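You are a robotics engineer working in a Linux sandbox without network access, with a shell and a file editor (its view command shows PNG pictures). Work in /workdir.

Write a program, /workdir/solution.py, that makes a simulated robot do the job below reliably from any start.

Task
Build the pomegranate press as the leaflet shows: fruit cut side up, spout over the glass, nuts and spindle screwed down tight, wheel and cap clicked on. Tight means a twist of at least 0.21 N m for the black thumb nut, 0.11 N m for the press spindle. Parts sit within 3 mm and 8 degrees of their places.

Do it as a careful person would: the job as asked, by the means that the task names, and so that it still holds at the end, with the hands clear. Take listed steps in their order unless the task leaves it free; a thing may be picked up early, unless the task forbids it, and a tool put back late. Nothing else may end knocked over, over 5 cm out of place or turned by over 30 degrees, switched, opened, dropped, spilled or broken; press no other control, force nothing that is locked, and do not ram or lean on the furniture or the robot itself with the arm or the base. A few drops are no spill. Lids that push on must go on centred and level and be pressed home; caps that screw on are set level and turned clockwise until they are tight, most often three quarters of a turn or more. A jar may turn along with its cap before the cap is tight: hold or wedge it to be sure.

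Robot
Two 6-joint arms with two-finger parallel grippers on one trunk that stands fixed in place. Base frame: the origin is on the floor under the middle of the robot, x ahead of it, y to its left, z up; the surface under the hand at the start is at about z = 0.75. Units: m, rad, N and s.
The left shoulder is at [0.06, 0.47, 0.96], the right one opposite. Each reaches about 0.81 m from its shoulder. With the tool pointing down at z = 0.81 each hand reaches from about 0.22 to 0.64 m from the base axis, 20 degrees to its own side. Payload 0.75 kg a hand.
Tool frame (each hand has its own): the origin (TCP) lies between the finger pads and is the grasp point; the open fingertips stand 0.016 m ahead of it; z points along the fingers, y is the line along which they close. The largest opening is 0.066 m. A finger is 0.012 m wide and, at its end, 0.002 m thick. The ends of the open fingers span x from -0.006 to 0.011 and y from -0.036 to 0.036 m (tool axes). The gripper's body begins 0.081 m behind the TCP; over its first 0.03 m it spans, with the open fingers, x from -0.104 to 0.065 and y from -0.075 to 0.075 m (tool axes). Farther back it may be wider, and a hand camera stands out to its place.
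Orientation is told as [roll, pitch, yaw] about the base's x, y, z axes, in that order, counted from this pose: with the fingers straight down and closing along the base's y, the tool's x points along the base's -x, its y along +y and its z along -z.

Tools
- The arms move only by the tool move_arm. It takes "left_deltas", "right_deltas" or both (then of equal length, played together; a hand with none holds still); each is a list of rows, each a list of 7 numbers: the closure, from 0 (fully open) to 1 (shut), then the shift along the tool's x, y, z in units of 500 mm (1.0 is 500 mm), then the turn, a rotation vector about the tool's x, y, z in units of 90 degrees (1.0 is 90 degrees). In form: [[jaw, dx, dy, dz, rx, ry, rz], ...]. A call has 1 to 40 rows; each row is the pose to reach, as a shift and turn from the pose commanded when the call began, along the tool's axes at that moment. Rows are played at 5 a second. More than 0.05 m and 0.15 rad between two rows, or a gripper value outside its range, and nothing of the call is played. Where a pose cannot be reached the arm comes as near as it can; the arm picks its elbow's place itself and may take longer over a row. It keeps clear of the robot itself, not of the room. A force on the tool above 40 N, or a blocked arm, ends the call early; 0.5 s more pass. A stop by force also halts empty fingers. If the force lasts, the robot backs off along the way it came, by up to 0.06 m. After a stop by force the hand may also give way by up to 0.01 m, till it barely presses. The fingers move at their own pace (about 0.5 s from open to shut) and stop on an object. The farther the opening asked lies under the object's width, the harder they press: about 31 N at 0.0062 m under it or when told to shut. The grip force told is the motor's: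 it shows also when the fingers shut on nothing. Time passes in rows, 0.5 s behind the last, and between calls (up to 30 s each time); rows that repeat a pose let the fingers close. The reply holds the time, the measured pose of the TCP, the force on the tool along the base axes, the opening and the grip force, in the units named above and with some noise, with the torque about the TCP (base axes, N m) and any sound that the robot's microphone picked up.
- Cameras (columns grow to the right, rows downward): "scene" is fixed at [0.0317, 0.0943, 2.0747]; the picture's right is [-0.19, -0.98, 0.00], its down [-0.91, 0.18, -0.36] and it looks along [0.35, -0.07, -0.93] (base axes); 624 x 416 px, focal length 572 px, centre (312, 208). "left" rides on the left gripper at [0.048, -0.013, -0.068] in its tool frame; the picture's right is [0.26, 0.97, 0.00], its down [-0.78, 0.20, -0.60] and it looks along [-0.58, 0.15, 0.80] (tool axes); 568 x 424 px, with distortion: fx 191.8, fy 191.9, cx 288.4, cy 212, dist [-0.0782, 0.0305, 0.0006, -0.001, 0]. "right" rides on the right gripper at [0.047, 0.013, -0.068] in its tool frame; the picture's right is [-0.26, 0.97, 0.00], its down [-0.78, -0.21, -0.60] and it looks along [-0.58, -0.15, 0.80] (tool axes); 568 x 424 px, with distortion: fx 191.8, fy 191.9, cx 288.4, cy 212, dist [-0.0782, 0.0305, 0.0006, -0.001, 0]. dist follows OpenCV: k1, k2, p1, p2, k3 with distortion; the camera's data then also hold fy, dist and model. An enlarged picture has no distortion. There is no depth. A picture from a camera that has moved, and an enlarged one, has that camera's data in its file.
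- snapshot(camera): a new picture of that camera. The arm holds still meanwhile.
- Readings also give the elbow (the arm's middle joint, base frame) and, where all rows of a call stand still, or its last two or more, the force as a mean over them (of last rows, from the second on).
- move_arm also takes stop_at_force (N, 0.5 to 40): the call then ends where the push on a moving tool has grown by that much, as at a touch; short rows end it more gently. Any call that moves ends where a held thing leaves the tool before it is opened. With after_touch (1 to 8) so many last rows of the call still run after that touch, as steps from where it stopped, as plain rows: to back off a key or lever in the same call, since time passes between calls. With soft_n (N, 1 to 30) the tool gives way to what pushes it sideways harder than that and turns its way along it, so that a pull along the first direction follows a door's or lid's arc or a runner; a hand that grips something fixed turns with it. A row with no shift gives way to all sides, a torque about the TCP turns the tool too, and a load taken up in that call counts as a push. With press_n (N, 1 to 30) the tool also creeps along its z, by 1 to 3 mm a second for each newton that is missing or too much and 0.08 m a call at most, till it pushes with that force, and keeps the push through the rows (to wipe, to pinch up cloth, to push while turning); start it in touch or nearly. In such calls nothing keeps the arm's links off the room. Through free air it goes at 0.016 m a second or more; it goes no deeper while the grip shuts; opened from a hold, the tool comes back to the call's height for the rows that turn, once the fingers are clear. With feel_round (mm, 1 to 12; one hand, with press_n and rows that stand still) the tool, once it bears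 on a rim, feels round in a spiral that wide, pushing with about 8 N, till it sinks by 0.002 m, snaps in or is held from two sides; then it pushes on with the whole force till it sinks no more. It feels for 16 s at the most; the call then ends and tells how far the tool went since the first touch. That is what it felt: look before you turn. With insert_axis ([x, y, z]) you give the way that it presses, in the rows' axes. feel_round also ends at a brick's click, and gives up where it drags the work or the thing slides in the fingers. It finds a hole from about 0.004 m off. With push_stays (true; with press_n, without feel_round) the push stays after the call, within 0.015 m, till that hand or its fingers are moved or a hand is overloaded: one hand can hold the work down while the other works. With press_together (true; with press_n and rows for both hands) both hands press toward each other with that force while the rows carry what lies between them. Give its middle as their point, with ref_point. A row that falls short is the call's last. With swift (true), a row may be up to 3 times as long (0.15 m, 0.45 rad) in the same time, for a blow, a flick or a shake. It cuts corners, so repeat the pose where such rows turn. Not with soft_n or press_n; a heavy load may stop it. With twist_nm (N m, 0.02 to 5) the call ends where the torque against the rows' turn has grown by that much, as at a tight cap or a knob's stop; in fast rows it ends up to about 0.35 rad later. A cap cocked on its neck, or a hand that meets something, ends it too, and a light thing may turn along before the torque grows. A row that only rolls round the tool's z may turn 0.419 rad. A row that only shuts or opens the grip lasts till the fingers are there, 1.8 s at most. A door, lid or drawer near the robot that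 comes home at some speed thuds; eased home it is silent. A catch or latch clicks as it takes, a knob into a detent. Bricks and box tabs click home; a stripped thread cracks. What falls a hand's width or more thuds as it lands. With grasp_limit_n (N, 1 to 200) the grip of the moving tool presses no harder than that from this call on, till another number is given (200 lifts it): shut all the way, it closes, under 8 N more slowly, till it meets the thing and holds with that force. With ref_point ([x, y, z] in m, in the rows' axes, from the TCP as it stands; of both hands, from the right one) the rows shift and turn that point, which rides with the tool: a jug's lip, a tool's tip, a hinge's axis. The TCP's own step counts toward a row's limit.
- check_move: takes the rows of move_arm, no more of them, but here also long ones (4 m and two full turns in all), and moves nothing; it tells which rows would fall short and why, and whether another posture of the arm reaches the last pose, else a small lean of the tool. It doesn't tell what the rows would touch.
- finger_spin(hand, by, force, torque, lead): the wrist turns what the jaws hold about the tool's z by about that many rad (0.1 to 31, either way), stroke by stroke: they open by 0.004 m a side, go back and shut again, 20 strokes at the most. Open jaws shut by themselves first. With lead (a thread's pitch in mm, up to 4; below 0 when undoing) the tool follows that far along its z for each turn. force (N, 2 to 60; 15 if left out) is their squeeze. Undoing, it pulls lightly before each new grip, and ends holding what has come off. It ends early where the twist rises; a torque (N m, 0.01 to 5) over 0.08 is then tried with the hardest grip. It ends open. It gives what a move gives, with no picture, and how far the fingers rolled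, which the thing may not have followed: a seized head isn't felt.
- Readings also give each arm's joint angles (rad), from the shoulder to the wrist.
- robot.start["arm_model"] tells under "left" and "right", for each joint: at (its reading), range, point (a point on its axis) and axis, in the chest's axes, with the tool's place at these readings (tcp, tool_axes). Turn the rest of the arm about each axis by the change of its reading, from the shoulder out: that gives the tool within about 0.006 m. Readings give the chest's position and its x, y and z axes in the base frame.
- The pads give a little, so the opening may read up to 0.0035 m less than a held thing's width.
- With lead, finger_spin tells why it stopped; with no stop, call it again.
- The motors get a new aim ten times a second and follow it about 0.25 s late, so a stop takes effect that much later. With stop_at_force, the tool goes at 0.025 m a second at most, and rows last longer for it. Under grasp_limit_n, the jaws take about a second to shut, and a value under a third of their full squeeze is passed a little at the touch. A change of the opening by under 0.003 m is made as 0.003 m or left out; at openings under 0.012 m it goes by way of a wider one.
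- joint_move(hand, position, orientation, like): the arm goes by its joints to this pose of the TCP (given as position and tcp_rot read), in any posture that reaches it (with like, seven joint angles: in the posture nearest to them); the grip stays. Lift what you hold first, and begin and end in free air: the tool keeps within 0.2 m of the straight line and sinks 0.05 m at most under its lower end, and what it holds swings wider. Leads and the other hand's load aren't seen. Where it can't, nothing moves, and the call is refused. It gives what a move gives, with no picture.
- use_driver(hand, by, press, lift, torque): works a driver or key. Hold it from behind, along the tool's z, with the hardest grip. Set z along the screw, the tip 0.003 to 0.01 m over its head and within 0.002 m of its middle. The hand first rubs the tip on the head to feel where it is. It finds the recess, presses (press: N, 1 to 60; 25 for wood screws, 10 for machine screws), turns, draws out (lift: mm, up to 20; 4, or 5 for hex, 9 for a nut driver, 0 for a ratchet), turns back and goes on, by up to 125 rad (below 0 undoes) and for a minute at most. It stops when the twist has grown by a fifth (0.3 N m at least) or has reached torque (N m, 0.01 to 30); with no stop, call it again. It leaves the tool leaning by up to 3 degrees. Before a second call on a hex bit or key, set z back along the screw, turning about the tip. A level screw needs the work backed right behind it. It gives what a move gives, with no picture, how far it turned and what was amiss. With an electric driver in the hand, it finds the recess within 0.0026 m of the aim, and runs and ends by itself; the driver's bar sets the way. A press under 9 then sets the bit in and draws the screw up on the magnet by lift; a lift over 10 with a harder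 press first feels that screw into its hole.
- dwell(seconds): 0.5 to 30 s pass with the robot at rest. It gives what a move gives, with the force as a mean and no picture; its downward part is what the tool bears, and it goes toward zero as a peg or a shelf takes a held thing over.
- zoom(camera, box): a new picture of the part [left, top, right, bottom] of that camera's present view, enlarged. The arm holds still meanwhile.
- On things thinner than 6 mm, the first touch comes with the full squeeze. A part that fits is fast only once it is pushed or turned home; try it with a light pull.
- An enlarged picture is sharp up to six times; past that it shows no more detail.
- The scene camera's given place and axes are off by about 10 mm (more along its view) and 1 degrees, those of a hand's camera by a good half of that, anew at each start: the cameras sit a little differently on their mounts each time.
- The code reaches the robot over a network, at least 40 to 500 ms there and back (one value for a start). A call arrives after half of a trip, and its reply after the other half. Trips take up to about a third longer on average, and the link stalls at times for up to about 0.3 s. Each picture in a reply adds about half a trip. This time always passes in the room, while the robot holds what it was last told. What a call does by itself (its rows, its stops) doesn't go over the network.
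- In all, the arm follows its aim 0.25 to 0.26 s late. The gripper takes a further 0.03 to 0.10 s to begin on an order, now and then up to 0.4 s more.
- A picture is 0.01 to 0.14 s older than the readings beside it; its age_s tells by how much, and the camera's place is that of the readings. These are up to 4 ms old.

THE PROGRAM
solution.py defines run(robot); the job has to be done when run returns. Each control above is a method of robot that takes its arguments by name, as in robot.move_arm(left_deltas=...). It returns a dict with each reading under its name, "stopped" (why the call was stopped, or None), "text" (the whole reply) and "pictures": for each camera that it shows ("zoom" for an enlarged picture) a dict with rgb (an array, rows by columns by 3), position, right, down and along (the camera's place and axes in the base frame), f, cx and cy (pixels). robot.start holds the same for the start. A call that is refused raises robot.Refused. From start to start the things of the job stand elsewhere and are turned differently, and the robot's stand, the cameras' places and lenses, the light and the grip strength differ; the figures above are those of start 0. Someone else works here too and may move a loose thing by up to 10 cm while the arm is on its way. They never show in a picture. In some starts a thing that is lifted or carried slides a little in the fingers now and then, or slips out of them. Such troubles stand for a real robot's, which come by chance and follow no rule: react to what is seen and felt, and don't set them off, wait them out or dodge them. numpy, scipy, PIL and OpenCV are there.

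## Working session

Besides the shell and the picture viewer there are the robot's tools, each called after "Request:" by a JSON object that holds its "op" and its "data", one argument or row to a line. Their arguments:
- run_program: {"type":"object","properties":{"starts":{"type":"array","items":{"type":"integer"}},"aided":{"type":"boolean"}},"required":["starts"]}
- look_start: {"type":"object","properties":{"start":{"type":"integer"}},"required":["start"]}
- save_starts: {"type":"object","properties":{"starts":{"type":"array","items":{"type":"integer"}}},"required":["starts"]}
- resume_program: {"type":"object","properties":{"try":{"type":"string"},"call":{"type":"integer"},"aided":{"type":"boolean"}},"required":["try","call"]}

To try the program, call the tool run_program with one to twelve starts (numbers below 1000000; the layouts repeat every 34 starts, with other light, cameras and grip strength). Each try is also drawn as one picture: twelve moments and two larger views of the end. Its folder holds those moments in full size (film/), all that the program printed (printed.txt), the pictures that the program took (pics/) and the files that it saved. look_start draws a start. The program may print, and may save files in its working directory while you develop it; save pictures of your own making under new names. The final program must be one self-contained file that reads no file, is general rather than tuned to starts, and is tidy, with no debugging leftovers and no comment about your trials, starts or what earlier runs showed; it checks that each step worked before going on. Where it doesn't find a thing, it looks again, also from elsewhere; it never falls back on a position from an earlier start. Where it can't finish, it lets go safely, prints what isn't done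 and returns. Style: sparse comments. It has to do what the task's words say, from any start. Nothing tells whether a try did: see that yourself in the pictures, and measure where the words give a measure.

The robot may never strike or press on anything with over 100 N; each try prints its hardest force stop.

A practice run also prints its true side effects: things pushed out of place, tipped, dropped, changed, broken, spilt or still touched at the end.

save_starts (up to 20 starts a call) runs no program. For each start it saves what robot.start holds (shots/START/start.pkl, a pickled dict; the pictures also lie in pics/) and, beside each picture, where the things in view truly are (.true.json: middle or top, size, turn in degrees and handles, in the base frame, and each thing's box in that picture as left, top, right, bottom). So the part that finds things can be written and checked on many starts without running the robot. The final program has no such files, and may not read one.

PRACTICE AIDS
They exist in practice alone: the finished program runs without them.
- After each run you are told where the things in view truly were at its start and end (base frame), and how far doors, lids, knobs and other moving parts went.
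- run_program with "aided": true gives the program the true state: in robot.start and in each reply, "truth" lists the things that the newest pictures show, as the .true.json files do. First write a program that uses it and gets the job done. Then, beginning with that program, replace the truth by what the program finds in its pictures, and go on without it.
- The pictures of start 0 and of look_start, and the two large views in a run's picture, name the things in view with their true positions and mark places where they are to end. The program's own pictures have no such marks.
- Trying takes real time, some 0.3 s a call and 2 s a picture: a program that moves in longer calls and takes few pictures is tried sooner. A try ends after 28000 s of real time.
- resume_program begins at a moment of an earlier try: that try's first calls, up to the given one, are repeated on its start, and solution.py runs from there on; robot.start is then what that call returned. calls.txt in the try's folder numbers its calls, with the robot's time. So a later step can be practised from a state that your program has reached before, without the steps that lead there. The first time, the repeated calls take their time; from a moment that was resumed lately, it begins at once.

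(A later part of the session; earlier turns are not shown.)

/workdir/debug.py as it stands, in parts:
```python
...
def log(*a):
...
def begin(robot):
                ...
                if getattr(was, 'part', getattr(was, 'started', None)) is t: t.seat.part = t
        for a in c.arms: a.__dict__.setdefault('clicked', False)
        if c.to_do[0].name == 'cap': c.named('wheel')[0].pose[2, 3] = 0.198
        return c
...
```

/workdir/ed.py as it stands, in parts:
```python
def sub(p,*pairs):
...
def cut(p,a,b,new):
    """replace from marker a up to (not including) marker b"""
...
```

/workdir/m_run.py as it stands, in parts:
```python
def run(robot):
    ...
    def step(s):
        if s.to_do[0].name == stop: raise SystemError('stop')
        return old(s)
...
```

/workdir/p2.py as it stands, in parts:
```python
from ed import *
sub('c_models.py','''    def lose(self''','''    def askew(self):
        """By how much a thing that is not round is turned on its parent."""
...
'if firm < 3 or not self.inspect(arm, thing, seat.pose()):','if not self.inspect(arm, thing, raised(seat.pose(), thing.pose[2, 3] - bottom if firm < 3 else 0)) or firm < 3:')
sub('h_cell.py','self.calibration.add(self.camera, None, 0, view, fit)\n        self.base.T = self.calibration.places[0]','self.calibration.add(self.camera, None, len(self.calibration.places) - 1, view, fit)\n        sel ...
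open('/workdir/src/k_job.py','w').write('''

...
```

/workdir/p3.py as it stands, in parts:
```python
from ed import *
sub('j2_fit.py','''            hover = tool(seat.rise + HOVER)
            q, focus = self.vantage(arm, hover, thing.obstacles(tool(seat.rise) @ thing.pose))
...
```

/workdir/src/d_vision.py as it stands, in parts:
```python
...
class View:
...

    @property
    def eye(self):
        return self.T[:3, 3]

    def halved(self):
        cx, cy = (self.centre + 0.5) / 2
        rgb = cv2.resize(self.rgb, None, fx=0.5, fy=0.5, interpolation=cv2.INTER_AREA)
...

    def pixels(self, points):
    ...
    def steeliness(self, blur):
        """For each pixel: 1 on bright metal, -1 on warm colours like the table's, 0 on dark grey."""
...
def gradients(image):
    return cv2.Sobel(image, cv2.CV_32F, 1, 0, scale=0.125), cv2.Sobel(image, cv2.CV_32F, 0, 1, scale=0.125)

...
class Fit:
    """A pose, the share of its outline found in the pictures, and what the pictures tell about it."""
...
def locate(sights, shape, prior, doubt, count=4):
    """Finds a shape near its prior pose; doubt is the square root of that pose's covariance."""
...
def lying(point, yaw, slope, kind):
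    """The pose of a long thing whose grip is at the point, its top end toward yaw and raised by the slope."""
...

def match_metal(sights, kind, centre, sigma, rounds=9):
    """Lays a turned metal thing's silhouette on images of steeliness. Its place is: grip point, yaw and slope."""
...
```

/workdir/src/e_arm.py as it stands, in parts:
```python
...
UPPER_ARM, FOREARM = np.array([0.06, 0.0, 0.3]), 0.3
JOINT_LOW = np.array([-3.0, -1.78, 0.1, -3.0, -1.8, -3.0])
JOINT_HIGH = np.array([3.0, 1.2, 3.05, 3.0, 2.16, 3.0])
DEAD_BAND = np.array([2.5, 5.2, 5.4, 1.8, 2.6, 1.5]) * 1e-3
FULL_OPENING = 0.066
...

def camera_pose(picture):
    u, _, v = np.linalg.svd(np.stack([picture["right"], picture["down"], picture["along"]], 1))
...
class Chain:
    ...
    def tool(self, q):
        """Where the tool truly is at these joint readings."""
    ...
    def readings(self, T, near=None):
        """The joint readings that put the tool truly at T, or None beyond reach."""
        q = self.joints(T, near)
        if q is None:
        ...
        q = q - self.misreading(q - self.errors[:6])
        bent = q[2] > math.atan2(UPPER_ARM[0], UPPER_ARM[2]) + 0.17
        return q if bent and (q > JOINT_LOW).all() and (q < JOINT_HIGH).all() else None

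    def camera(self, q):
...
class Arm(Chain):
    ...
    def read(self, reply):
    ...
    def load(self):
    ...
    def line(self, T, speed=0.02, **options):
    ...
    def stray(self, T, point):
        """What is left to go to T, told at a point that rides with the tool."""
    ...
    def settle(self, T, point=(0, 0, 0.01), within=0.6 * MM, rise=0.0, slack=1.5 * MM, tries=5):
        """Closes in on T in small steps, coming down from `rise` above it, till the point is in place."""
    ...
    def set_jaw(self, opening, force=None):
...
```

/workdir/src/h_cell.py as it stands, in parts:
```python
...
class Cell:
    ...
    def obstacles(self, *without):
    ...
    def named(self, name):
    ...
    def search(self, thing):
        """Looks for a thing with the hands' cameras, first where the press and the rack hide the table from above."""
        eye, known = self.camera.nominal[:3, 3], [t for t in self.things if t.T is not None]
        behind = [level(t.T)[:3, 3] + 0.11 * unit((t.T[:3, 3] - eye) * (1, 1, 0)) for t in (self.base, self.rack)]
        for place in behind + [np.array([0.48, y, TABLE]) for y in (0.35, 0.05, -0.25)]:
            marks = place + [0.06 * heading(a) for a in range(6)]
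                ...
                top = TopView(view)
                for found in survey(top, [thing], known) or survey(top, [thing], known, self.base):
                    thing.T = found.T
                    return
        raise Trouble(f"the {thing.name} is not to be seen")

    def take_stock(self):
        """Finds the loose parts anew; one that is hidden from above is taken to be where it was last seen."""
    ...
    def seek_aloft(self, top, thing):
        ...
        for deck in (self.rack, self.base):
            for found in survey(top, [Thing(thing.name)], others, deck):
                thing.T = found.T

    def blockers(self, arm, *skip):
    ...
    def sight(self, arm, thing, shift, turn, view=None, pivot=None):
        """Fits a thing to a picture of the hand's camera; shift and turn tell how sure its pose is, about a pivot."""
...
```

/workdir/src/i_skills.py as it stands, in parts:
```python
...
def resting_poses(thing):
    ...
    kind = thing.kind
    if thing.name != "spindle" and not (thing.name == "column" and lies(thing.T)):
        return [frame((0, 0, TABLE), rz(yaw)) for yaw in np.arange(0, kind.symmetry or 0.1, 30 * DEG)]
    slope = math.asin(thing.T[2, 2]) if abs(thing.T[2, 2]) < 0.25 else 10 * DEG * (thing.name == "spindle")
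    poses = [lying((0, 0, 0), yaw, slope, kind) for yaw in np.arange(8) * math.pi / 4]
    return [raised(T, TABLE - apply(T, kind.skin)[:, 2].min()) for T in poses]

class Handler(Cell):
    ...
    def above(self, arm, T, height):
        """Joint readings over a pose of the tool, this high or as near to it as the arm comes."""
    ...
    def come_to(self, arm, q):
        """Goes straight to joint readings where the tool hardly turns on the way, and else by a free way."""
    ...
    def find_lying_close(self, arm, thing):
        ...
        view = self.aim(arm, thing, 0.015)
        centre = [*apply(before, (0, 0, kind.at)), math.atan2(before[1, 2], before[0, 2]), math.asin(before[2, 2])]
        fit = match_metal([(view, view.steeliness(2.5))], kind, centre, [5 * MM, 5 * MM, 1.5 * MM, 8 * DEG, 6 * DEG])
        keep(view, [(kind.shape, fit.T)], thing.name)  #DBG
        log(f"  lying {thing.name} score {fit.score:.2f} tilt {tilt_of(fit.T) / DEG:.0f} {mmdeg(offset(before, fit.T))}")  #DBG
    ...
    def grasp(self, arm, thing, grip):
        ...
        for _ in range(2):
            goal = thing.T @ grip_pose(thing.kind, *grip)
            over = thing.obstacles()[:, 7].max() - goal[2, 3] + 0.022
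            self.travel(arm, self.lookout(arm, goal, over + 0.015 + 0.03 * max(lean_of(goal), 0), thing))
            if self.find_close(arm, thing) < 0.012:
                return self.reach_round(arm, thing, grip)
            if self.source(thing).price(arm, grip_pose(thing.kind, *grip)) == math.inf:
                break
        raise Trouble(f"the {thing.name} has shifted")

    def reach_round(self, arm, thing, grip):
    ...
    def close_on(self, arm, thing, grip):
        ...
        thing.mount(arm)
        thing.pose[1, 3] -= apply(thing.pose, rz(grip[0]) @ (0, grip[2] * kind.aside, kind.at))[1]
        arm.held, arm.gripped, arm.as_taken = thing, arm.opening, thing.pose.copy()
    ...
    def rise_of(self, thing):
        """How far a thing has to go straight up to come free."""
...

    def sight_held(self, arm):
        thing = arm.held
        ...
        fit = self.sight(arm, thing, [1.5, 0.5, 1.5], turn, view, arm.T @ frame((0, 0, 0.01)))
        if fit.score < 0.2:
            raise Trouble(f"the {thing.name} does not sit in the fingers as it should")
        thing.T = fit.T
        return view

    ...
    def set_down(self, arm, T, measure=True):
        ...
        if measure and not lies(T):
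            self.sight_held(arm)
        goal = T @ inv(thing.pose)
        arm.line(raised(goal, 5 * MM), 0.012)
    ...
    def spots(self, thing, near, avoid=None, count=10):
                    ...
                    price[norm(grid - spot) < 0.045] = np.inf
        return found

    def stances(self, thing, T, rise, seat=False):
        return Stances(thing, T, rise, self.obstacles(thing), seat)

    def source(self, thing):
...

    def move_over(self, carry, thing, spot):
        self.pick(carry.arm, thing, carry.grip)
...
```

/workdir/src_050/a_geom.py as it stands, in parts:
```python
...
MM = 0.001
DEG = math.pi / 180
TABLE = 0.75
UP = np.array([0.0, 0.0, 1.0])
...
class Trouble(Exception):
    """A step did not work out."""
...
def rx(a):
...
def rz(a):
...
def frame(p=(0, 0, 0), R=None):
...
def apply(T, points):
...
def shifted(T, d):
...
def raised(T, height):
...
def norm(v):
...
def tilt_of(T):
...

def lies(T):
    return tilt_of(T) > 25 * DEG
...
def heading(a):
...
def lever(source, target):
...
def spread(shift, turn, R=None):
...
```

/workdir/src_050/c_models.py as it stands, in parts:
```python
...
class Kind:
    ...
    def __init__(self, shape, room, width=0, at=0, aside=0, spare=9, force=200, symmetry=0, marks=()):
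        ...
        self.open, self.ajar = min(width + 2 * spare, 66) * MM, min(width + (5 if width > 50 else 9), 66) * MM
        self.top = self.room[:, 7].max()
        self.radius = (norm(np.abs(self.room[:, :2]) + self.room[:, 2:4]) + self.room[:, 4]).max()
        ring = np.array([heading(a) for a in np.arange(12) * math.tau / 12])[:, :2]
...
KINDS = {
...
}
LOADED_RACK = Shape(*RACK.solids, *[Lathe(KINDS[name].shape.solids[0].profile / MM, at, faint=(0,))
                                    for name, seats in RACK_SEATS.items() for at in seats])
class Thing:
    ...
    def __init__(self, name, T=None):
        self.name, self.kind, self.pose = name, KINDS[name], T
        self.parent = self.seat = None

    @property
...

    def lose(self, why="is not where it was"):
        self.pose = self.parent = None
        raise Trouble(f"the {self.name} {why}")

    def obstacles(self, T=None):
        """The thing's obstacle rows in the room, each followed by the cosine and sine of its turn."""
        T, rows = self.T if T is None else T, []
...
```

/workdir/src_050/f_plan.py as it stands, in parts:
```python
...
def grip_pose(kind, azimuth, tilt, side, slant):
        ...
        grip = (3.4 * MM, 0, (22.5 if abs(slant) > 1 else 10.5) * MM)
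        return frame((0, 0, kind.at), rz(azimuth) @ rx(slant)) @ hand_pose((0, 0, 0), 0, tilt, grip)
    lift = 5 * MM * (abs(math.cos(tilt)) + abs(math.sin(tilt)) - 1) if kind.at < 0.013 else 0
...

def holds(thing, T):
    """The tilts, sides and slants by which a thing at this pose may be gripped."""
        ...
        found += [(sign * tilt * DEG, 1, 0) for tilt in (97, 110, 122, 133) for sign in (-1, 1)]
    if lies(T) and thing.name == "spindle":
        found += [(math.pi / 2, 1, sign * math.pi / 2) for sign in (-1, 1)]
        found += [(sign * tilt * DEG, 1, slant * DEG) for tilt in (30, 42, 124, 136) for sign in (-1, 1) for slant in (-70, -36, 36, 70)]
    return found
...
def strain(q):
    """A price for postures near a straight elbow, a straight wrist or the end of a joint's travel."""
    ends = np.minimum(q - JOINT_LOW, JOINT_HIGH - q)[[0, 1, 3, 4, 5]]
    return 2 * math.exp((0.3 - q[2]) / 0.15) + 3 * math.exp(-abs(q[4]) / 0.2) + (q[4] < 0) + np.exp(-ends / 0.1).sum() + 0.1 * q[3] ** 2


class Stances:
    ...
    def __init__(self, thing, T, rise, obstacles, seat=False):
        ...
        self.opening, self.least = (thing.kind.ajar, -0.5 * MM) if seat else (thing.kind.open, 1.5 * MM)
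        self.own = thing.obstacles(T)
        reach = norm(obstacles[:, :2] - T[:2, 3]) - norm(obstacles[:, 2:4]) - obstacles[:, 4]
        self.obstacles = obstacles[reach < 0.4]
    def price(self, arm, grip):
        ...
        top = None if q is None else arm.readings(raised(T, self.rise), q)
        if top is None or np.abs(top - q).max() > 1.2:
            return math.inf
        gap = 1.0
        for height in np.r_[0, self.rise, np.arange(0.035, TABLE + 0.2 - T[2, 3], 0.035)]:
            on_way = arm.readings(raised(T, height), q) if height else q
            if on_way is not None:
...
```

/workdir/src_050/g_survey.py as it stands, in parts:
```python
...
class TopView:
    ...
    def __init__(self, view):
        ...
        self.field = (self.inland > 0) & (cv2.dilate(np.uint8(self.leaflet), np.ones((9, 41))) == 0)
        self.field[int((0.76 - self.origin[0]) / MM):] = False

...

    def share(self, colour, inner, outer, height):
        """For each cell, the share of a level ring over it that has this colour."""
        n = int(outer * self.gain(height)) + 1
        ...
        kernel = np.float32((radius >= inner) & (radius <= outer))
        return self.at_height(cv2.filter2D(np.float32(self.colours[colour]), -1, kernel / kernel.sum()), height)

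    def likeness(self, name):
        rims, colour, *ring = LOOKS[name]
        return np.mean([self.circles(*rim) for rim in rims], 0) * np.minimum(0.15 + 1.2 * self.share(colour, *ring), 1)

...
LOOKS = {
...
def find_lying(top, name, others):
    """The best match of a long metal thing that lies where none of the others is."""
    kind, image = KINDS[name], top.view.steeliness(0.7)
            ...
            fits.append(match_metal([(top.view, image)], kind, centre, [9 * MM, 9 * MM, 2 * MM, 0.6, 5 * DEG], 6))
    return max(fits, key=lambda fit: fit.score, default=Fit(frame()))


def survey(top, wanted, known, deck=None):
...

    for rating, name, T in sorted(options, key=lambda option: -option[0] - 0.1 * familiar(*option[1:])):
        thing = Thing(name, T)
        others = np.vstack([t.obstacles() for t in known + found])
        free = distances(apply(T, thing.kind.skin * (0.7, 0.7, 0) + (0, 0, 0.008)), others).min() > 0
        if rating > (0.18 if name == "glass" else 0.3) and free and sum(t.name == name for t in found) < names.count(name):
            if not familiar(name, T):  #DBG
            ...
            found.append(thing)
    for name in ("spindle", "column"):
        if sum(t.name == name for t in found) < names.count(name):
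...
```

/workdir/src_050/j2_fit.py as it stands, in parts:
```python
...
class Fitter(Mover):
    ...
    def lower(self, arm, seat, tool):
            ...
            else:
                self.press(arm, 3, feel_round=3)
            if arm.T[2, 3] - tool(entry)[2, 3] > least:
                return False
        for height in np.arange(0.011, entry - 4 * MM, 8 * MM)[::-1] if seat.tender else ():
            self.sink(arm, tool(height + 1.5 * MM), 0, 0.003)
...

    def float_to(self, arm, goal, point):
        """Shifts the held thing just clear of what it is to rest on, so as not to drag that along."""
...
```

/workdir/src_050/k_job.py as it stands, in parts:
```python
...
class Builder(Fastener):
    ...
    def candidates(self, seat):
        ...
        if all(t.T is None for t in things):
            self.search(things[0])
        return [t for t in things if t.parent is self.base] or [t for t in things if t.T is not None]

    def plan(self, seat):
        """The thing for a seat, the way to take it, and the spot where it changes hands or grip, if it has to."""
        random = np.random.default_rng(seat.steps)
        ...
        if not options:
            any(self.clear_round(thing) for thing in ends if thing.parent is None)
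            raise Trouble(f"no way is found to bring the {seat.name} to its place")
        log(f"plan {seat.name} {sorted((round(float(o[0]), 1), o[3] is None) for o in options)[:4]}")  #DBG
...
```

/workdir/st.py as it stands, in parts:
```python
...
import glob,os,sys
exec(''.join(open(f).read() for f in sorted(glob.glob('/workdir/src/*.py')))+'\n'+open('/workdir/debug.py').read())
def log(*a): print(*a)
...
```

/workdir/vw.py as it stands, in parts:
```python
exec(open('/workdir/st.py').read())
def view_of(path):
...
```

```bash
cd /workdir && export OMP_NUM_THREADS=1 OPENBLAS_NUM_THREADS=1; cat > t.py <<'E'
exec(open('vw.py').read())
np.set_printoptions(precision=3)
c=load('050_start68',295); t=c.named('disc')[0]; T0=t.T.copy(); a=c.arms[0]
print(c.clutter[3:,:8])
for s in (0.3,.6,.8,.9,1):
    t.T=shifted(T0,s*np.array([.079,.035,0])); S=c.source(t)
    for k in (45,50,53,56):
      for back in (0,8):
        T=t.T@frame(-back*MM*heading(-15*DEG))@grip_pose(t.kind,-15*DEG,k*DEG,1,0); q=a.readings(T)
        print(s,k,back,None if q is None else (q[2].round(2), round(clearance(a,q,S.obstacles,.066,exempt=S.own,floor=False)*1e3,1), round(clearance(a,q,S.obstacles[:0],.066,exempt=S.own,floor=False)*1e3,1)),end=' | ')
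    print()
E
python t.py; ls runs/050_start69/k | tail -22 | tr '\n' ' '; echo; ls runs/050_start77/k | tail -70 | grep jpg | tr '\n' ' '; grep -n "TROUBLE\|=== check" runs/050_start69/log.txt | tail -16 | head -8;  grep -n "TROUBLE\|=== check" runs/050_start77/log.txt | tail -18 | head -8
```

```text
[[ 0.851 -0.082  0.15   0.227  0.     0.     0.     0.85 ]
 [ 0.871 -0.082  0.15   0.227  0.     0.     0.     0.95 ]
 [ 0.891 -0.082  0.15   0.227  0.     0.     0.     1.05 ]
 [ 0.388  0.542  0.003  0.072  0.     0.     0.     0.8  ]
 [ 0.415  0.54   0.025  0.095  0.     0.     0.     0.8  ]
 [ 0.465  0.544  0.025  0.098  0.     0.     0.     0.8  ]
 [ 0.515  0.543  0.025  0.099  0.     0.     0.     0.8  ]
 [ 0.565  0.544  0.025  0.1    0.     0.     0.     0.8  ]
 [ 0.603  0.544  0.013  0.097  0.     0.     0.     0.8  ]]
0.3 45 0 (np.float64(0.84), np.float64(15.7), np.float64(15.7)) | 0.3 45 8 (np.float64(0.92), np.float64(15.7), np.float64(15.7)) | 0.3 50 0 (np.float64(0.95), np.float64(7.2), np.float64(7.2)) | 0.3 50 8 (np.float64(1.02), np.float64(7.2), np.float64(7.2)) | 0.3 53 0 (np.float64(1.0), np.float64(2.0), np.float64(2.0)) | 0.3 53 8 (np.float64(1.07), np.float64(2.0), np.float64(2.0)) | 0.3 56 0 (np.float64(1.04), np.float64(-3.2), np.float64(-3.2)) | 0.3 56 8 (np.float64(1.11), np.float64(-3.2), np.float64(-3.2)) | 
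0.6 45 0 None | 0.6 45 8 None | 0.6 50 0 None | 0.6 50 8 (np.float64(0.83), np.float64(7.2), np.float64(7.2)) | 0.6 53 0 (np.float64(0.81), np.float64(2.0), np.float64(2.0)) | 0.6 53 8 (np.float64(0.89), np.float64(2.0), np.float64(2.0)) | 0.6 56 0 (np.float64(0.86), np.float64(-3.2), np.float64(-3.2)) | 0.6 56 8 (np.float64(0.94), np.float64(-3.2), np.float64(-3.2)) | 
0.8 45 0 None | 0.8 45 8 None | 0.8 50 0 None | 0.8 50 8 None | 0.8 53 0 None | 0.8 53 8 None | 0.8 56 0 None | 0.8 56 8 None | 
0.9 45 0 None | 0.9 45 8 None | 0.9 50 0 None | 0.9 50 8 None | 0.9 53 0 None | 0.9 53 8 None | 0.9 56 0 None | 0.9 56 8 None | 
1 45 0 None | 1 45 8 None | 1 50 0 None | 1 50 8 None | 1 53 0 None | 1 53 8 None | 1 56 0 None | 1 56 8 None | 
061_search.jpg 061_search.pkl 062_search.jpg 062_search.pkl 063_search.jpg 063_search.pkl 064_search.jpg 064_search.pkl 065_search.jpg 065_search.pkl 066_over.jpg 066_over.pkl 067_search.jpg 067_search.pkl 068_search.jpg 068_search.pkl 069_search.jpg 069_search.pkl 070_search.jpg 070_search.pkl 071_search.jpg 071_search.pkl 
096_search.jpg 097_search.jpg 098_search.jpg 099_search.jpg 100_search.jpg 101_over.jpg 102_search.jpg 103_search.jpg 104_search.jpg 105_search.jpg 106_search.jpg 107_over.jpg 108_search.jpg 109_search.jpg 110_search.jpg 111_search.jpg 112_search.jpg 113_over.jpg 114_search.jpg 115_search.jpg 116_search.jpg 117_search.jpg 118_search.jpg 119_over.jpg 120_search.jpg 121_search.jpg 122_search.jpg 123_search.jpg 124_search.jpg 125_over.jpg 126_search.jpg 127_search.jpg 128_search.jpg 129_search.jpg 130_search.jpg 159:=== checkpoint 147 cpu 50 next glass
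195:=== checkpoint 184 cpu 59 next glass
227:=== checkpoint 216 cpu 72 next glass
298:=== checkpoint 265 cpu 82 next glass
321:TROUBLE the glass has left the fingers
322:=== checkpoint 289 cpu 87 next glass
354:TROUBLE the glass is not to be seen
355:=== checkpoint 330 cpu 104 next glass
438:=== checkpoint 383 cpu 97 next disc
500:=== checkpoint 431 cpu 107 next fruit
588:=== checkpoint 491 cpu 117 next basket
630:=== checkpoint 532 cpu 135 next basket
656:TROUBLE the basket has left the fingers
657:=== checkpoint 558 cpu 141 next basket
686:TROUBLE the basket is not to be seen
687:=== checkpoint 593 cpu 156 next basket
```

```bash
cd /workdir && export OMP_NUM_THREADS=1 OPENBLAS_NUM_THREADS=1; ls runs/050_start69/k | grep "jpg" | sed -n 28,42p | tr '\n' ' '; ls runs/050_start77/k | grep "jpg" | sed -n 92,101p | tr '\n' ' '; cat > t.py <<'E'
exec(open('vw.py').read())
tiles=[]
for run,p,ks in (('050_start69',(0.697,0.028,0.77),range(66,72)),('050_start77',(0.435,0.298,0.784),range(125,131))):
    row=[]
    for k in ks:
        v=view_of(glob.glob(f'runs/{run}/k/{k:03d}_*.pkl')[0]); u=v.pixels(np.array([p]))[0]; r=v.f*0.07/norm(v.eye-p)
        M=np.array([[130/r,0,130-u[0]*130/r],[0,130/r,130-u[1]*130/r]])
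        row.append(cv2.warpAffine(v.rgb,M,(260,260),flags=cv2.INTER_CUBIC)); print(run,k,round(r/70,2),'px/mm')
    tiles.append(np.hstack(row))
cv2.imwrite('v/a.png',np.vstack(tiles)[...,::-1])
E
python t.py
```

```text
028_strainer.jpg 029_strainer.jpg 030_over.jpg 031_crossbar.jpg 032_crossbar.jpg 033_over.jpg 034_nut.jpg 035_nut.jpg 036_over.jpg 037_press.jpg 038_press.jpg 039_press.jpg 040_over.jpg 041_glass.jpg 042_over.jpg 092_basket.jpg 093_over.jpg 094_basket.jpg 095_over.jpg 096_search.jpg 097_search.jpg 098_search.jpg 099_search.jpg 100_search.jpg 101_over.jpg 050_start69 66 1.09 px/mm
050_start69 67 1.09 px/mm
050_start69 68 0.85 px/mm
050_start69 69 0.9 px/mm
050_start69 70 1.09 px/mm
050_start69 71 0.71 px/mm
050_start77 125 1.29 px/mm
050_start77 126 0.79 px/mm
050_start77 127 0.53 px/mm
050_start77 128 1.29 px/mm
050_start77 129 1.03 px/mm
050_start77 130 0.63 px/mm
```

View /workdir/v/a.png

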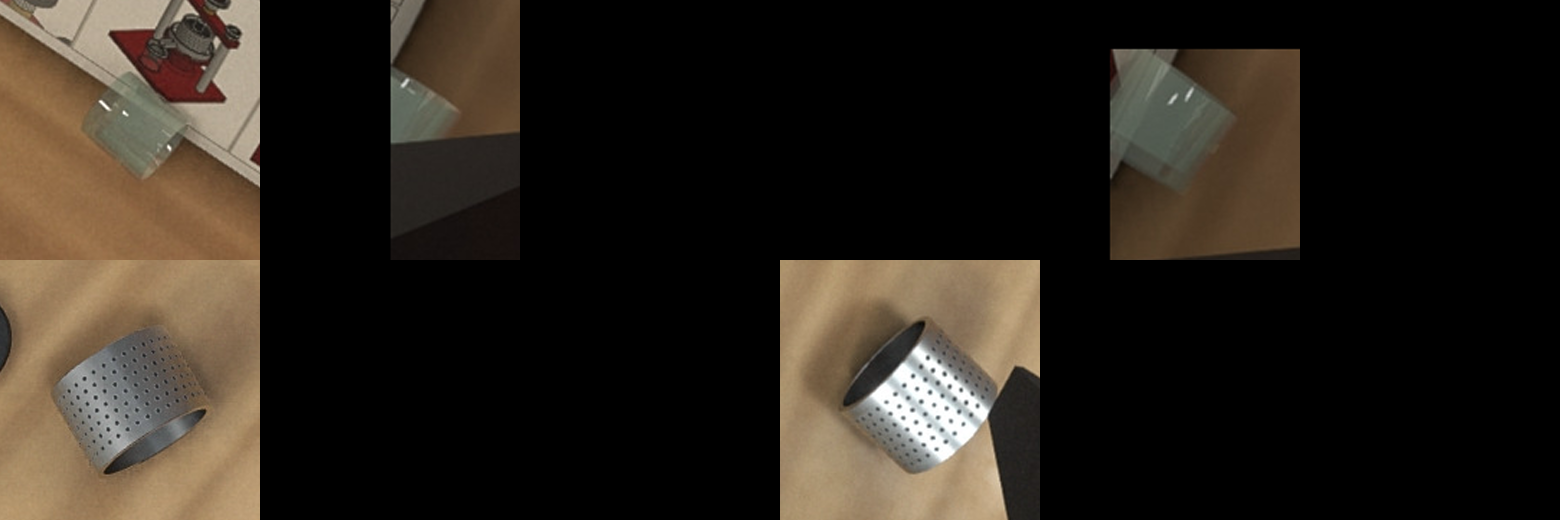

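```bash
cd /workdir && export OMP_NUM_THREADS=1 OPENBLAS_NUM_THREADS=1; cp -r src src_050b; cat > p1.py <<'E'
from ed import *
# --- an arm that has strayed a little past the planned joint range can still move
sub('e_arm.py',
'''JOINT_LOW = np.array([-3.0, -1.78, 0.1, -3.0, -1.8, -3.0])''','''JOINT_LOW = np.array([-3.0, -1.78, 0.367, -3.0, -1.8, -3.0])''',
'''        """The joint readings that put the tool truly at T, or None beyond reach."""
''','''        """The joint readings that put the tool truly at T, or None beyond reach; a joint that has overrun gets leeway."""
''',
'''        bent = q[2] > math.atan2(UPPER_ARM[0], UPPER_ARM[2]) + 0.17
        return q if bent and (q > JOINT_LOW).all() and (q < JOINT_HIGH).all() else None
''','''        leeway = 0 if near is None else OVERRUN * (to_ends(near) <= 0)
        return q if (to_ends(q) > -leeway).all() else None
''',
'''DEAD_BAND =''','''OVERRUN = np.array([0.07, 0.04, 0.12, 0.07, 0.05, 0.07])
DEAD_BAND =''',
'''def camera_pose(picture):''','''def to_ends(q):
    return np.minimum(q - JOINT_LOW, JOINT_HIGH - q)


def camera_pose(picture):''')
sub('f_plan.py',
'''    ends = np.minimum(q - JOINT_LOW, JOINT_HIGH - q)[[0, 1, 3, 4, 5]]
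    return 2 * math.exp((0.3 - q[2]) / 0.15) + 3 * math.exp(-abs(q[4]) / 0.2) + (q[4] < 0) + np.exp(-ends / 0.1).sum() + 0.1 * q[3] ** 2
''','''    ends = np.delete(to_ends(q), 2)
    straight = 2 * math.exp((0.3 - q[2]) / 0.15) + 3 * math.exp(-abs(q[4]) / 0.2)
    return straight + (q[4] < 0) + np.exp(-ends / 0.1).sum() + 8 * np.exp(-ends[2:] / 0.04).sum() + 0.1 * q[3] ** 2
''',
'''        return frame((0, 0, kind.at), rz(azimuth) @ rx(slant))''','''        return frame((0, 0, kind.bulge), rz(azimuth) @ rx(slant))''',
'''    if lies(T) and thing.name == "spindle":
        found += [(math.pi / 2, 1, sign * math.pi / 2) for sign in (-1, 1)]
''','''    if lies(T) and thing.name in ("spindle", "glass"):
        found += [(math.pi / 2, 1, sign * math.pi / 2) for sign in (-1, 1)]
    if lies(T) and thing.name == "spindle":
''',
'''def holds(thing, T):''','''def run_in(thing, T):
    """How far from its grip the hand comes down: the wall of a lying tube is reached from its end."""
    return T[:3, 2] * (0.02 if thing.kind.aside and lies(T) else 0.0)


def holds(thing, T):''',
'''        self.own = thing.obstacles(T)
''','''        self.own, self.run_in = thing.obstacles(T), run_in(thing, T)
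''',
'''        if top is None or np.abs(top - q).max() > 1.2:
            return math.inf
''','''        if top is None or np.abs(top - q).max() > 1.2 or self.run_in.any() and arm.readings(shifted(T, self.run_in), q) is None:
            return math.inf
''',
'''            on_way = arm.readings(raised(T, height), q) if height else q''','''            on_way = arm.readings(shifted(T, self.run_in + height * UP), q) if height else q''')
sub('c_models.py',
'''        self.top = self.room[:, 7].max()
''','''        self.top, self.bulge = self.room[:, 7].max(), self.room[self.room[:, 4].argmax(), 6:].mean()
''',
'''LOADED_RACK =''','''RODS, ROLLERS, REVERSIBLE = ("spindle", "column"), ("glass", "basket", "nut", "cap"), ("basket", "column")
LOADED_RACK =''',
'''        self.parent = self.seat = None
''','''        self.parent = self.seat = self.lost_at = None
        self.mirages = []
''',
'''    @property
    def holder(self):''','''    @property
    def middle(self):
        return apply(self.T, (0, 0, self.kind.top / 2))

    @property
    def holder(self):''',
'''    def lose(self, why="is not where it was"):
        self.pose = self.parent = None
''','''    def lose(self, why="is not where it was"):
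        """Forgets the pose; a place where the thing only seemed to lie is not believed again."""
        self.lost_at = self.middle
        self.mirages = self.mirages + [self.middle] if self.parent is None else []
        self.pose = self.parent = None
''')
sub('d_vision.py',
'''def match_metal(''','''def locate_fallen(view, blockers, kind, point, yaws):
    """Finds a round thing that lies on its side near a point, its top end toward one of these yaws."""
    middle, fits = np.r_[point[:2], TABLE + kind.radius], []
    for yaw in yaws:
        T = lying(middle, yaw, 0, kind) @ frame((0, 0, kind.at - kind.top / 2))
        fits.append(locate([(view, blockers)], kind.shape, T, lever(middle, T[:3, 3]) @ spread([5, 5, 1.5], [0.2, 0.2, 8])))
    return max(fits, key=lambda fit: fit.score)


def match_metal(''')
sub('a_geom.py','''def lies(T):''','''def bearing(T):
    """The direction in which a lying thing's top end points."""
    return math.atan2(T[1, 2], T[0, 2])


def lies(T):''')
sub('g_survey.py',
'''    """The best match of a long metal thing that lies where none of the others is."""''','''    """Matches of a long metal thing that lies where none of the others is, the best first."""''',
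'''    return max(fits, key=lambda fit: fit.score, default=Fit(frame()))
''','''    return sorted((fit for fit in fits if fit.score > 0.33), key=lambda fit: -fit.score)


def find_fallen(top, thing, others):
    """The pose of a round thing that lies on its side: where it lay before, or at a spot of its colour."""
    kind, blockers, colour = thing.kind, [(t.kind.shape, t.T) for t in others], LOOKS[thing.name][1]
    if thing.T is None:
        inner, outer, height = np.array([min(kind.radius, kind.top / 2), math.hypot(kind.radius, kind.top / 2), kind.radius]) / MM
        spots = top.share(colour, 0, inner, height) - 0.7 * top.share(colour, outer + 2, outer + 12, height)
        spots *= top.at_height(np.float32(~top.cover(others, 0)), height)
        starts = [(point, np.arange(12) * math.tau / 12) for share, point in top.peaks(spots, 3) if share > 0.25]
    else:
        starts = [(thing.middle, [bearing(thing.T)])] if lies(thing.T) else []
    fits = [locate_fallen(top.view, blockers, kind, *start) for start in starts]
    log(f"  fallen {thing.name} {[(round(fit.score, 2), fit.count, fit.T[:2, 3] * 1e3) for fit in fits]}")  #DBG
    return sorted((fit for fit in fits if fit.score > 0.4), key=lambda fit: -fit.score)
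''',
'''    for rating, name, T in sorted(options, key=lambda option: -option[0] - 0.1 * familiar(*option[1:])):
''','''    def wanting(new):
        mirages = [point for t in wanted if t.name == new.name for point in t.mirages]
        return sum(t.name == new.name for t in found) < names.count(new.name) and all(norm(new.middle - p) > 0.015 for p in mirages)

    for rating, name, T in sorted(options, key=lambda option: -option[0] - 0.1 * familiar(*option[1:])):
''',
''' and free and sum(t.name == name for t in found) < names.count(name):''',''' and free and wanting(thing):''')
cut('g_survey.py','''    for name in ("spindle", "column"):''','''    return found


def find_clutter''','''    for old in sorted(wanted, key=lambda t: (t.name in RODS, t.name == "column")):
        if old.name in RODS + ROLLERS and sum(t.name == old.name for t in found) < names.count(old.name):
            fits = find_lying(top, old.name, known + found) if old.name in RODS else find_fallen(top, old, known + found)
            found += [thing for thing in (Thing(old.name, fit.T) for fit in fits) if wanting(thing)][:1]
            if fits and not familiar(old.name, fits[0].T):  #DBG
                log(f"found lying {old.name} {fits[0].score:.2f} {fits[0].T[:3, 3] * 1e3} tilt {tilt_of(fits[0].T) / DEG:.0f}")  #DBG
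''')
sub('h_cell.py',
'''        """Looks for a thing with the hands' cameras, first where the press and the rack hide the table from above."""''',
'''        """Looks for a thing with the hands' cameras, first where it was lost and where the table is hidden from above."""''',
'''        for place in behind + [np.array''','''        last = [] if thing.lost_at is None else [np.r_[thing.lost_at[:2], TABLE]]
        for place in last + behind + [np.array''',
'''                for found in survey(top, [thing], known) or survey(top, [thing], known, self.base):
                    thing.T = found.T
                    return
        raise''','''                for found in survey(top, [Thing(thing.name)], known) or survey(top, [Thing(thing.name)], known, self.base):
                    thing.T = found.T
                    middles = np.insert(self.clutter[:, :2], 2, thing.middle[2], 1)
                    self.clutter = self.clutter[distances(middles, thing.obstacles(), False) > 0.015]
                    return
        thing.mirages = []
        raise''',
'''            for found in survey(top, [Thing(thing.name)], others, deck):
                thing.T = found.T
''','''            for found in survey(top, [thing], others, deck):
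                thing.T = found.T
                return
''')
sub('i_skills.py',
'''    if thing.name != "spindle" and not (thing.name == "column" and lies(thing.T)):
        return [frame((0, 0, TABLE), rz(yaw)) for yaw in np.arange(0, kind.symmetry or 0.1, 30 * DEG)]
''','''    upright = [frame((0, 0, TABLE), rz(yaw)) for yaw in np.arange(0, kind.symmetry or 0.1, 30 * DEG)]
    if thing.name != "spindle" and not (lies(thing.T) and (thing.name == "column" or thing.name == "glass" and not thing.holder)):
        return upright
''',
'''    return [raised(T, TABLE - apply(T, kind.skin)[:, 2].min()) for T in poses]''','''    return [raised(T, TABLE - apply(T, kind.skin)[:, 2].min()) for T in poses] + upright * (thing.name not in RODS)''',
'''        centre = [*apply(before, (0, 0, kind.at)), math.atan2(before[1, 2], before[0, 2]), math.asin(before[2, 2])]
        fit = match_metal([(view, view.steeliness(2.5))], kind, centre, [5 * MM, 5 * MM, 1.5 * MM, 8 * DEG, 6 * DEG])
''','''        centre = [*apply(before, (0, 0, kind.at)), bearing(before), math.asin(before[2, 2])]
        if thing.name in RODS:
            fit = match_metal([(view, view.steeliness(2.5))], kind, centre, [5 * MM, 5 * MM, 1.5 * MM, 8 * DEG, 6 * DEG])
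        else:
            yaws = centre[3] + math.pi * np.arange(1 if thing.name in REVERSIBLE else 2)
            fit = locate_fallen(view, self.blockers(arm, thing), kind, thing.middle, yaws)
''',
'''        goal = thing.T @ grip_pose(thing.kind, *grip)
        over = thing.obstacles()[:, 7].max() - goal[2, 3] + 0.022
        arm.set_jaw(thing.kind.ajar if thing.parent is self.base else thing.kind.open)
        self.come_to(arm, self.above(arm, goal, over - 0.002))
        if norm(arm.stray(goal, (0, 0, 0))[:2]) > 6 * MM and arm.readings(raised(goal, over - 0.008), arm.q) is not None:
            arm.line(raised(goal, over - 0.008))
        arm.settle(raised(goal, arm.T[2, 3] - goal[2, 3]), within=1.0 * MM, slack=4 * MM, tries=3)
        arm.line(raised(goal, 1.0 * MM), 0.008)
''','''        goal, aside = thing.T @ grip_pose(thing.kind, *grip), run_in(thing, thing.T)
        over, entry = thing.obstacles()[:, 7].max() - goal[2, 3] + 0.022, shifted(goal, aside)
        arm.set_jaw(thing.kind.ajar if thing.parent is self.base else thing.kind.open)
        self.come_to(arm, self.above(arm, entry, over - 0.002))
        if norm(arm.stray(entry, (0, 0, 0))[:2]) > 6 * MM and arm.readings(raised(entry, over - 0.008), arm.q) is not None:
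            arm.line(raised(entry, over - 0.008))
        arm.settle(raised(entry, arm.T[2, 3] - entry[2, 3]), within=1.0 * MM, slack=4 * MM, tries=3)
        if aside.any():
            arm.line(entry, 0.008)
        arm.line(raised(goal, 1.0 * MM), 0.008)
''',
'''rz(grip[0]) @ (0, grip[2] * kind.aside, kind.at))[1]''','''rz(grip[0]) @ (0, grip[2] * kind.aside, kind.bulge if grip[3] else kind.at))[1]''',
'''    def sight_held(self, arm):''','''    def sight_held(self, arm, insist=True):''',
'''        if fit.score < 0.2:
            raise Trouble(f"the {thing.name} does not sit in the fingers as it should")
        thing.T = fit.T
''','''        if fit.score > 0.2:
            thing.T = fit.T
        elif insist:
            raise Trouble(f"the {thing.name} does not sit in the fingers as it should")
''',
'''            self.sight_held(arm)
        goal = T''','''            self.sight_held(arm, False)
        goal = T''',
'''    def move_over(''','''    def choose_top(self, thing):
        """Counts that end of a lying tube as its top at which it is the easier to take."""
        def effort(T):
            source = self.stances(thing, T, self.rise_of(thing))
            usable = [hold for hold in holds(thing, T) if abs(hold[0]) < 65 * DEG]
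            return min([math.inf] + [price for hold in usable for arm in self.arms for price, _ in source.options(arm, hold)])

        thing.T = min(thing.T, thing.T @ frame((0, 0, thing.kind.top), rx(math.pi)), key=effort)

    def move_over(''')
sub('j2_fit.py',
'''                self.press(arm, 3, feel_round=3)
            if arm.T[2, 3] - tool(entry)[2, 3] > least:
                return False
''','''                self.press(arm, 3, feel_round=3)
            if arm.T[2, 3] - tool(entry)[2, 3] > least or not seat.tender and self.has_keeled(arm):
                return False
''',
'''    def float_to(''','''    def has_keeled(self, arm):
        """Tells whether the held thing has turned in the fingers instead of going in."""
        fit = self.sight(arm, arm.held, [1, 0.5, 1], [1, 3, 1], pivot=arm.T @ frame((0, 0, 0.01)))
        return fit.score < 0.2 or tilt_of(fit.T) > 15 * DEG

    def float_to(''')
sub('k_job.py',
'''            self.search(things[0])
''','''            self.search(things[0])
        for thing in things:
            if thing.name in REVERSIBLE and thing.T is not None and lies(thing.T):
                self.choose_top(thing)
''',
'''            any(self.clear_round(thing) for thing in ends if thing.parent is None)
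''','''            loose = [thing for thing in ends if thing.parent is None]
            if loose and not any(self.clear_round(thing) for thing in loose):
                loose[0].lose("cannot be taken where it seems to be")
''')
sub('/workdir/debug.py',"        for a in c.arms: a.__dict__.setdefault('clicked', False)\n","        for t in c.things: t.__dict__.setdefault('mirages', []); t.__dict__.setdefault('lost_at', None)\n")
sub('/workdir/st.py',"    return c","    for t in c.things: t.__dict__.setdefault('mirages', []); t.__dict__.setdefault('lost_at', None)\n    return c")
E
python p1.py && python build.py m_run.py && cat > t.py <<'E'
exec(open('vw.py').read())
for run,n,k,name in (('050_start69',289,42,'glass'),('050_start77',558,95,'basket')):
    c=load(run,n); top=TopView(view_of(f'runs/{run}/k/{k:03d}_over.pkl')); c.look_over=lambda: top
    t0=time.time(); c.take_stock(); t=c.named(name)[0]; print(time.time()-t0, t.T is not None and (t.middle*1e3, bearing(t.T)/DEG))
    if t.T is None: continue
    for d in (0,math.pi): f=locate_fallen(top.view,[],t.kind,t.middle,[bearing(t.T)+d]); print(f.score,f.count)
    seat=c.to_do[0]; seat.guides=[c.named(x)[0] for x in seat.over]; t0=time.time()
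    try:
        th,way,spot=c.plan(seat); print(time.time()-t0,way.arm.side,np.array(way.grip)/DEG,way.price,spot is not None and (spot[:3,3]*1e3,lies(spot)))
    except Exception as e: traceback.print_exc()
E
python t.py
```

```text
2894 lines
  base 0.66 [ 0.9 -1.9  1.1  0.   0.   0.1]
  rack 0.65 [-0.   0.1 -0.4 -0.  -0.  -0. ]
  fallen glass [(np.float64(0.2), 83, array([363.8, 679.6])), (np.float64(0.19), 84, array([389. , 642.1])), (np.float64(0.21), 82, array([448.1, 686.9]))]
  in seat glass base 0.28
  fallen glass [(np.float64(0.2), 83, array([363.8, 679.6])), (np.float64(0.19), 84, array([389. , 642.1])), (np.float64(0.21), 82, array([448.1, 686.9]))]
  fallen glass [(np.float64(0.2), 83, array([363.8, 679.6])), (np.float64(0.19), 84, array([389. , 642.1])), (np.float64(0.21), 82, array([448.1, 686.9]))]
not found glass False
6.989892482757568 False
  base 0.66 [-0.   1.4  1.  -0.   0.  -0.1]
  rack 0.65 [ 0.  -0.   0.4 -0.  -0.   0. ]
  fallen basket [(np.float64(0.56), 119, array([407. , 309.6])), (np.float64(0.28), 137, array([417.9, 482.6])), (np.float64(0.19), 97, array([549.3, 595.2]))]
found lying basket 0.56 [407.  309.6 783.8] tilt 90
3.659651756286621 (array([430.7, 301.9, 783.8]), -17.95486059938523)
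0.5629215555240865 119
0.5439738292003008 133
plan basket [(5.1, False), (5.1, False), (5.2, False), (5.3, False)]
11.250082015991211 left [ 0.  50.  57.3  0. ] 3.0952231569635655 (array([500., 144., 750.]), False)
```

```bash
cd /workdir && export OMP_NUM_THREADS=1 OPENBLAS_NUM_THREADS=1; cat > t2.py <<'E'
exec(open('vw.py').read())
top=TopView(view_of('runs/050_start69/k/042_over.pkl'))
r,c=top.cells(np.array([0.697,0.028,0.77])).astype(int); s=np.s_[r-70:r+70,c-90:c+90]
ims=[top.rgb[s].astype(np.uint8)]+[np.dstack([np.uint8(m[s])*255]*3) for m in (top.colours['clear'],top.colours['grey'],top.colours['wood'],top.leaflet,top.field)]
cv2.imwrite('v/a.png',np.hstack([np.pad(i,((1,1),(1,1),(0,0)),constant_values=128) for i in ims])[::-1,:,::-1])
print(top.rgb[r-5,c],top.rgb[r-50,c], top.rgb[r+40,c+40])
for yaw in range(0,360,30):
    f=locate_fallen(top.view,[],KINDS['glass'],np.array([.695,.03]),[yaw*DEG]); print(yaw,round(f.score,2),f.count,apply(f.T,(0,0,.021))*1e3,round(bearing(f.T)/DEG))
E
python t2.py
```

```text
[111.7 112.8  94.6] [143.6 106.3  69. ] [83.9 60.8 49.8]
0 0.22 105 [697.3  29.9 770. ] 1
30 0.16 105 [702.   25.6 770.2] 23
60 0.31 91 [700.6  27.3 770.1] 83
90 0.31 91 [700.6  27.3 770.1] 83
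120 0.14 87 [704.2  35.  770.4] 133
150 0.17 105 [692.   24.3 769.8] 166
180 0.21 102 [707.4  27.5 770.6] -170
210 0.17 102 [708.2  29.4 770.5] -156
240 0.41 91 [700.6  26.8 769.8] -97
270 0.41 91 [700.6  26.8 769.8] -97
300 0.17 88 [692.   26.3 769.9] -77
330 0.19 105 [695.   32.5 769.9] -18
```

View /workdir/v/a.png

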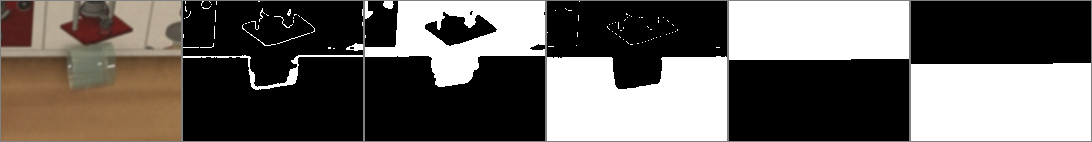

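```bash
cd /workdir && export OMP_NUM_THREADS=1 OPENBLAS_NUM_THREADS=1; cat > p1.py <<'E'
from ed import *
sub('g_survey.py',
'''    def share(self, colour, inner, outer, height):
        """For each cell, the share of a level ring over it that has this colour."""''','''    def share(self, mask, inner, outer, height):
        """For each cell, the share of a level ring over it that is seen within a mask."""''',
'''np.float32(self.colours[colour]), -1, kernel''','''np.float32(mask), -1, kernel''',
'''self.share(colour, *ring)''','''self.share(self.colours[colour], *ring)''',
'''    kind, blockers, colour = thing.kind, [(t.kind.shape, t.T) for t in others], LOOKS[thing.name][1]
    if thing.T is None:
''','''    kind, blockers = thing.kind, [(t.kind.shape, t.T) for t in others]
    if thing.T is None:
        mask = top.colours["red" if thing.name == "cap" else "grey"] & top.field & ~top.cover(others)
''',
'''        spots = top.share(colour, 0, inner, height) - 0.7 * top.share(colour, outer + 2, outer + 12, height)
        spots *= top.at_height(np.float32(~top.cover(others, 0)), height)
''','''        spots = top.share(mask, 0, inner, height) - 1.5 * top.share(mask, outer + 2, outer + 12, height)
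''',
'''if fit.score > 0.4), key''','''if fit.score > 0.35), key''')
E
python p1.py && python t.py; cat > t2.py <<'E'
exec(open('vw.py').read())
c=load('050_start72',931); print([os.path.basename(f) for f in sorted(glob.glob('runs/050_start72/k/*.pkl'))[-16:]]); t=c.named('spindle')[0]; print(t.T is not None and t.middle*1e3)
E
python t2.py; grep -n "lying\|TROUBLE\|=== check\|not found" runs/050_start72/log.txt | tail -44 | cut -c1-130
```

```text
  base 0.66 [ 0.9 -1.9  1.1  0.   0.   0.1]
  rack 0.65 [-0.   0.1 -0.4 -0.  -0.  -0. ]
  fallen glass [(np.float64(0.41), 91, array([703. ,  47.7])), (np.float64(0.27), 104, array([ 480.9, -365.3])), (np.float64(0.27), 91, array([421.8, 431.6]))]
found lying glass 0.41 [703.   47.7 769.9] tilt 90
3.406667709350586 (array([700.6,  26.8, 769.9]), -96.6806565776994)
0.4087782839533454 91
0.3083664325288475 91
  base 0.66 [-0.   1.4  1.  -0.   0.  -0.1]
  rack 0.65 [ 0.  -0.   0.4 -0.  -0.   0. ]
  fallen basket [(np.float64(0.56), 119, array([407. , 309.6])), (np.float64(0.28), 138, array([418.1, 482.7])), (np.float64(0.19), 97, array([549.4, 595.2]))]
found lying basket 0.56 [407.  309.6 783.8] tilt 90
3.5923268795013428 (array([430.7, 301.9, 783.8]), -17.95486059938523)
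0.5629215555240865 119
0.5439738292003008 133
plan basket [(5.1, False), (5.1, False), (5.2, False), (5.3, False)]
11.267948389053345 left [ 0.  50.  57.3  0. ] 3.0952231569635655 (array([500., 144., 750.]), False)
['185_nut.pkl', '186_nut.pkl', '187_over.pkl', '188_spindle.pkl', '189_over.pkl', '190_spindle.pkl', '191_over.pkl', '192_spindle.pkl', '193_over.pkl', '194_spindle.pkl', '195_over.pkl', '196_spindle.pkl', '197_over.pkl', '198_spindle.pkl', '199_over.pkl', '200_spindle.pkl']
[ 449.9 -345.9  757.9]
1037:found lying spindle 0.33 [ 460.9 -368.3  745.5] tilt 66
1038:found lying spindle 0.33 [ 460.9 -368.3  745.5] tilt 66
1039:found lying spindle 0.33 [ 460.9 -368.3  745.5] tilt 66
1040:not found spindle False
1091:=== checkpoint 720 cpu 171 next nut
1098:found lying spindle 0.33 [ 461.1 -367.7  745.7] tilt 66
1099:found lying spindle 0.33 [ 461.1 -367.7  745.7] tilt 66
1100:found lying spindle 0.33 [ 461.1 -367.7  745.7] tilt 66
1101:not found spindle False
1197:=== checkpoint 798 cpu 176 next nut
1204:found lying spindle 0.33 [ 461.  -368.6  745.2] tilt 65
1205:found lying spindle 0.33 [ 461.  -368.6  745.2] tilt 65
1206:found lying spindle 0.33 [ 461.  -368.6  745.2] tilt 65
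1207:not found spindle False
1262:=== checkpoint 838 cpu 187 next nut
1269:found lying spindle 0.41 [ 456.3 -373.8  742.5] tilt 62
1384:=== checkpoint 931 cpu 192 next spindle
1396:  lying spindle score 0.19 tilt 56 [ -6.9 -10.2  -3.7   5.4   1.2  -1. ]
1397:TROUBLE the spindle is not where it was
1398:=== checkpoint 940 cpu 200 next spindle
1405:found lying spindle 0.41 [ 456.4 -372.7  742.7] tilt 61
1411:  lying spindle score 0.19 tilt 55 [ -7.2 -10.6  -4.3   6.1   1.4  -1.8]
1412:TROUBLE the spindle is not where it was
1413:=== checkpoint 949 cpu 203 next spindle
1420:found lying spindle 0.41 [ 456.5 -373.2  742.6] tilt 61
1426:  lying spindle score 0.19 tilt 56 [ -7.5 -11.   -3.4   5.1   1.1  -2.8]
1427:TROUBLE the spindle is not where it was
1428:=== checkpoint 959 cpu 206 next spindle
1435:found lying spindle 0.41 [ 456.8 -374.3  742. ] tilt 61
1441:  lying spindle score 0.19 tilt 56 [-7.7 -9.8 -3.7  5.4  1.2 -2.4]
1442:TROUBLE the spindle is not where it was
1443:=== checkpoint 968 cpu 213 next spindle
1450:found lying spindle 0.41 [ 456.7 -374.2  741.8] tilt 61
1456:  lying spindle score 0.20 tilt 52 [ -8.6 -10.5  -5.5   8.7   1.9  -2.9]
1457:TROUBLE the spindle is not where it was
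1458:=== checkpoint 977 cpu 221 next spindle
1465:found lying spindle 0.41 [ 456.6 -373.4  742.2] tilt 61
1471:  lying spindle score 0.19 tilt 57 [ -3.4 -10.1  -2.5   3.8   1.1   3.6]
1472:TROUBLE the spindle is not where it was
1473:=== checkpoint 986 cpu 224 next spindle
1480:found lying spindle 0.41 [ 456.3 -372.3  742.9] tilt 61
1486:  lying spindle score 0.19 tilt 55 [ -7.1 -10.9  -3.5   5.2   1.2  -2.2]
1487:TROUBLE the spindle is not where it was
1488:=== checkpoint 996 cpu 227 next spindleTraceback (most recent call last):
  File "/workdir/t.py", line 9, in <module>
    th,way,spot=c.plan(seat); print(time.time()-t0,way.arm.side,np.array(way.grip)/DEG,way.price,spot is not None and (spot[:3,3]*1e3,lies(spot)))
                ~~~~~~^^^^^^
  File "<string>", line 2693, in plan
  File "<string>", line 429, in lose
Trouble: the glass cannot be taken where it seems to be
```

```bash
cd /workdir && export OMP_NUM_THREADS=1 OPENBLAS_NUM_THREADS=1; cat > p1.py <<'E'
from ed import *
sub('g_survey.py',
'''    return sorted((fit for fit in fits if fit.score > 0.33), key=lambda fit: -fit.score)
''','''    fits = [fit for fit in fits if fit.score > 0.33 and apply(fit.T, kind.skin)[:, 2].min() > TABLE - 9 * MM]
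    return sorted(fits, key=lambda fit: -fit.score)
''',
'''int((0.76 - self.origin[0])''','''int((0.78 - self.origin[0])''')
sub('/workdir/m_run.py',"s.to_do[0].name == stop","s.to_do[0].name in stop.split()")
E
python p1.py; grep -n "TROUBLE\|=== check" runs/050_start74/log.txt | tail -12 | head -7; printf "050_start77 558\n050_start72 931\n050_start74 286\n" > resume.txt; echo "plate wheel" > stop.txt; python build.py m_run.py
```

```text
405:TROUBLE no free way for the left arm
406:=== checkpoint 288 cpu 90 next pan
408:TROUBLE no free way for the left arm
409:=== checkpoint 288 cpu 92 next pan
411:TROUBLE no free way for the left arm
412:=== checkpoint 288 cpu 93 next pan
414:TROUBLE no free way for the left arm
2895 lines
```

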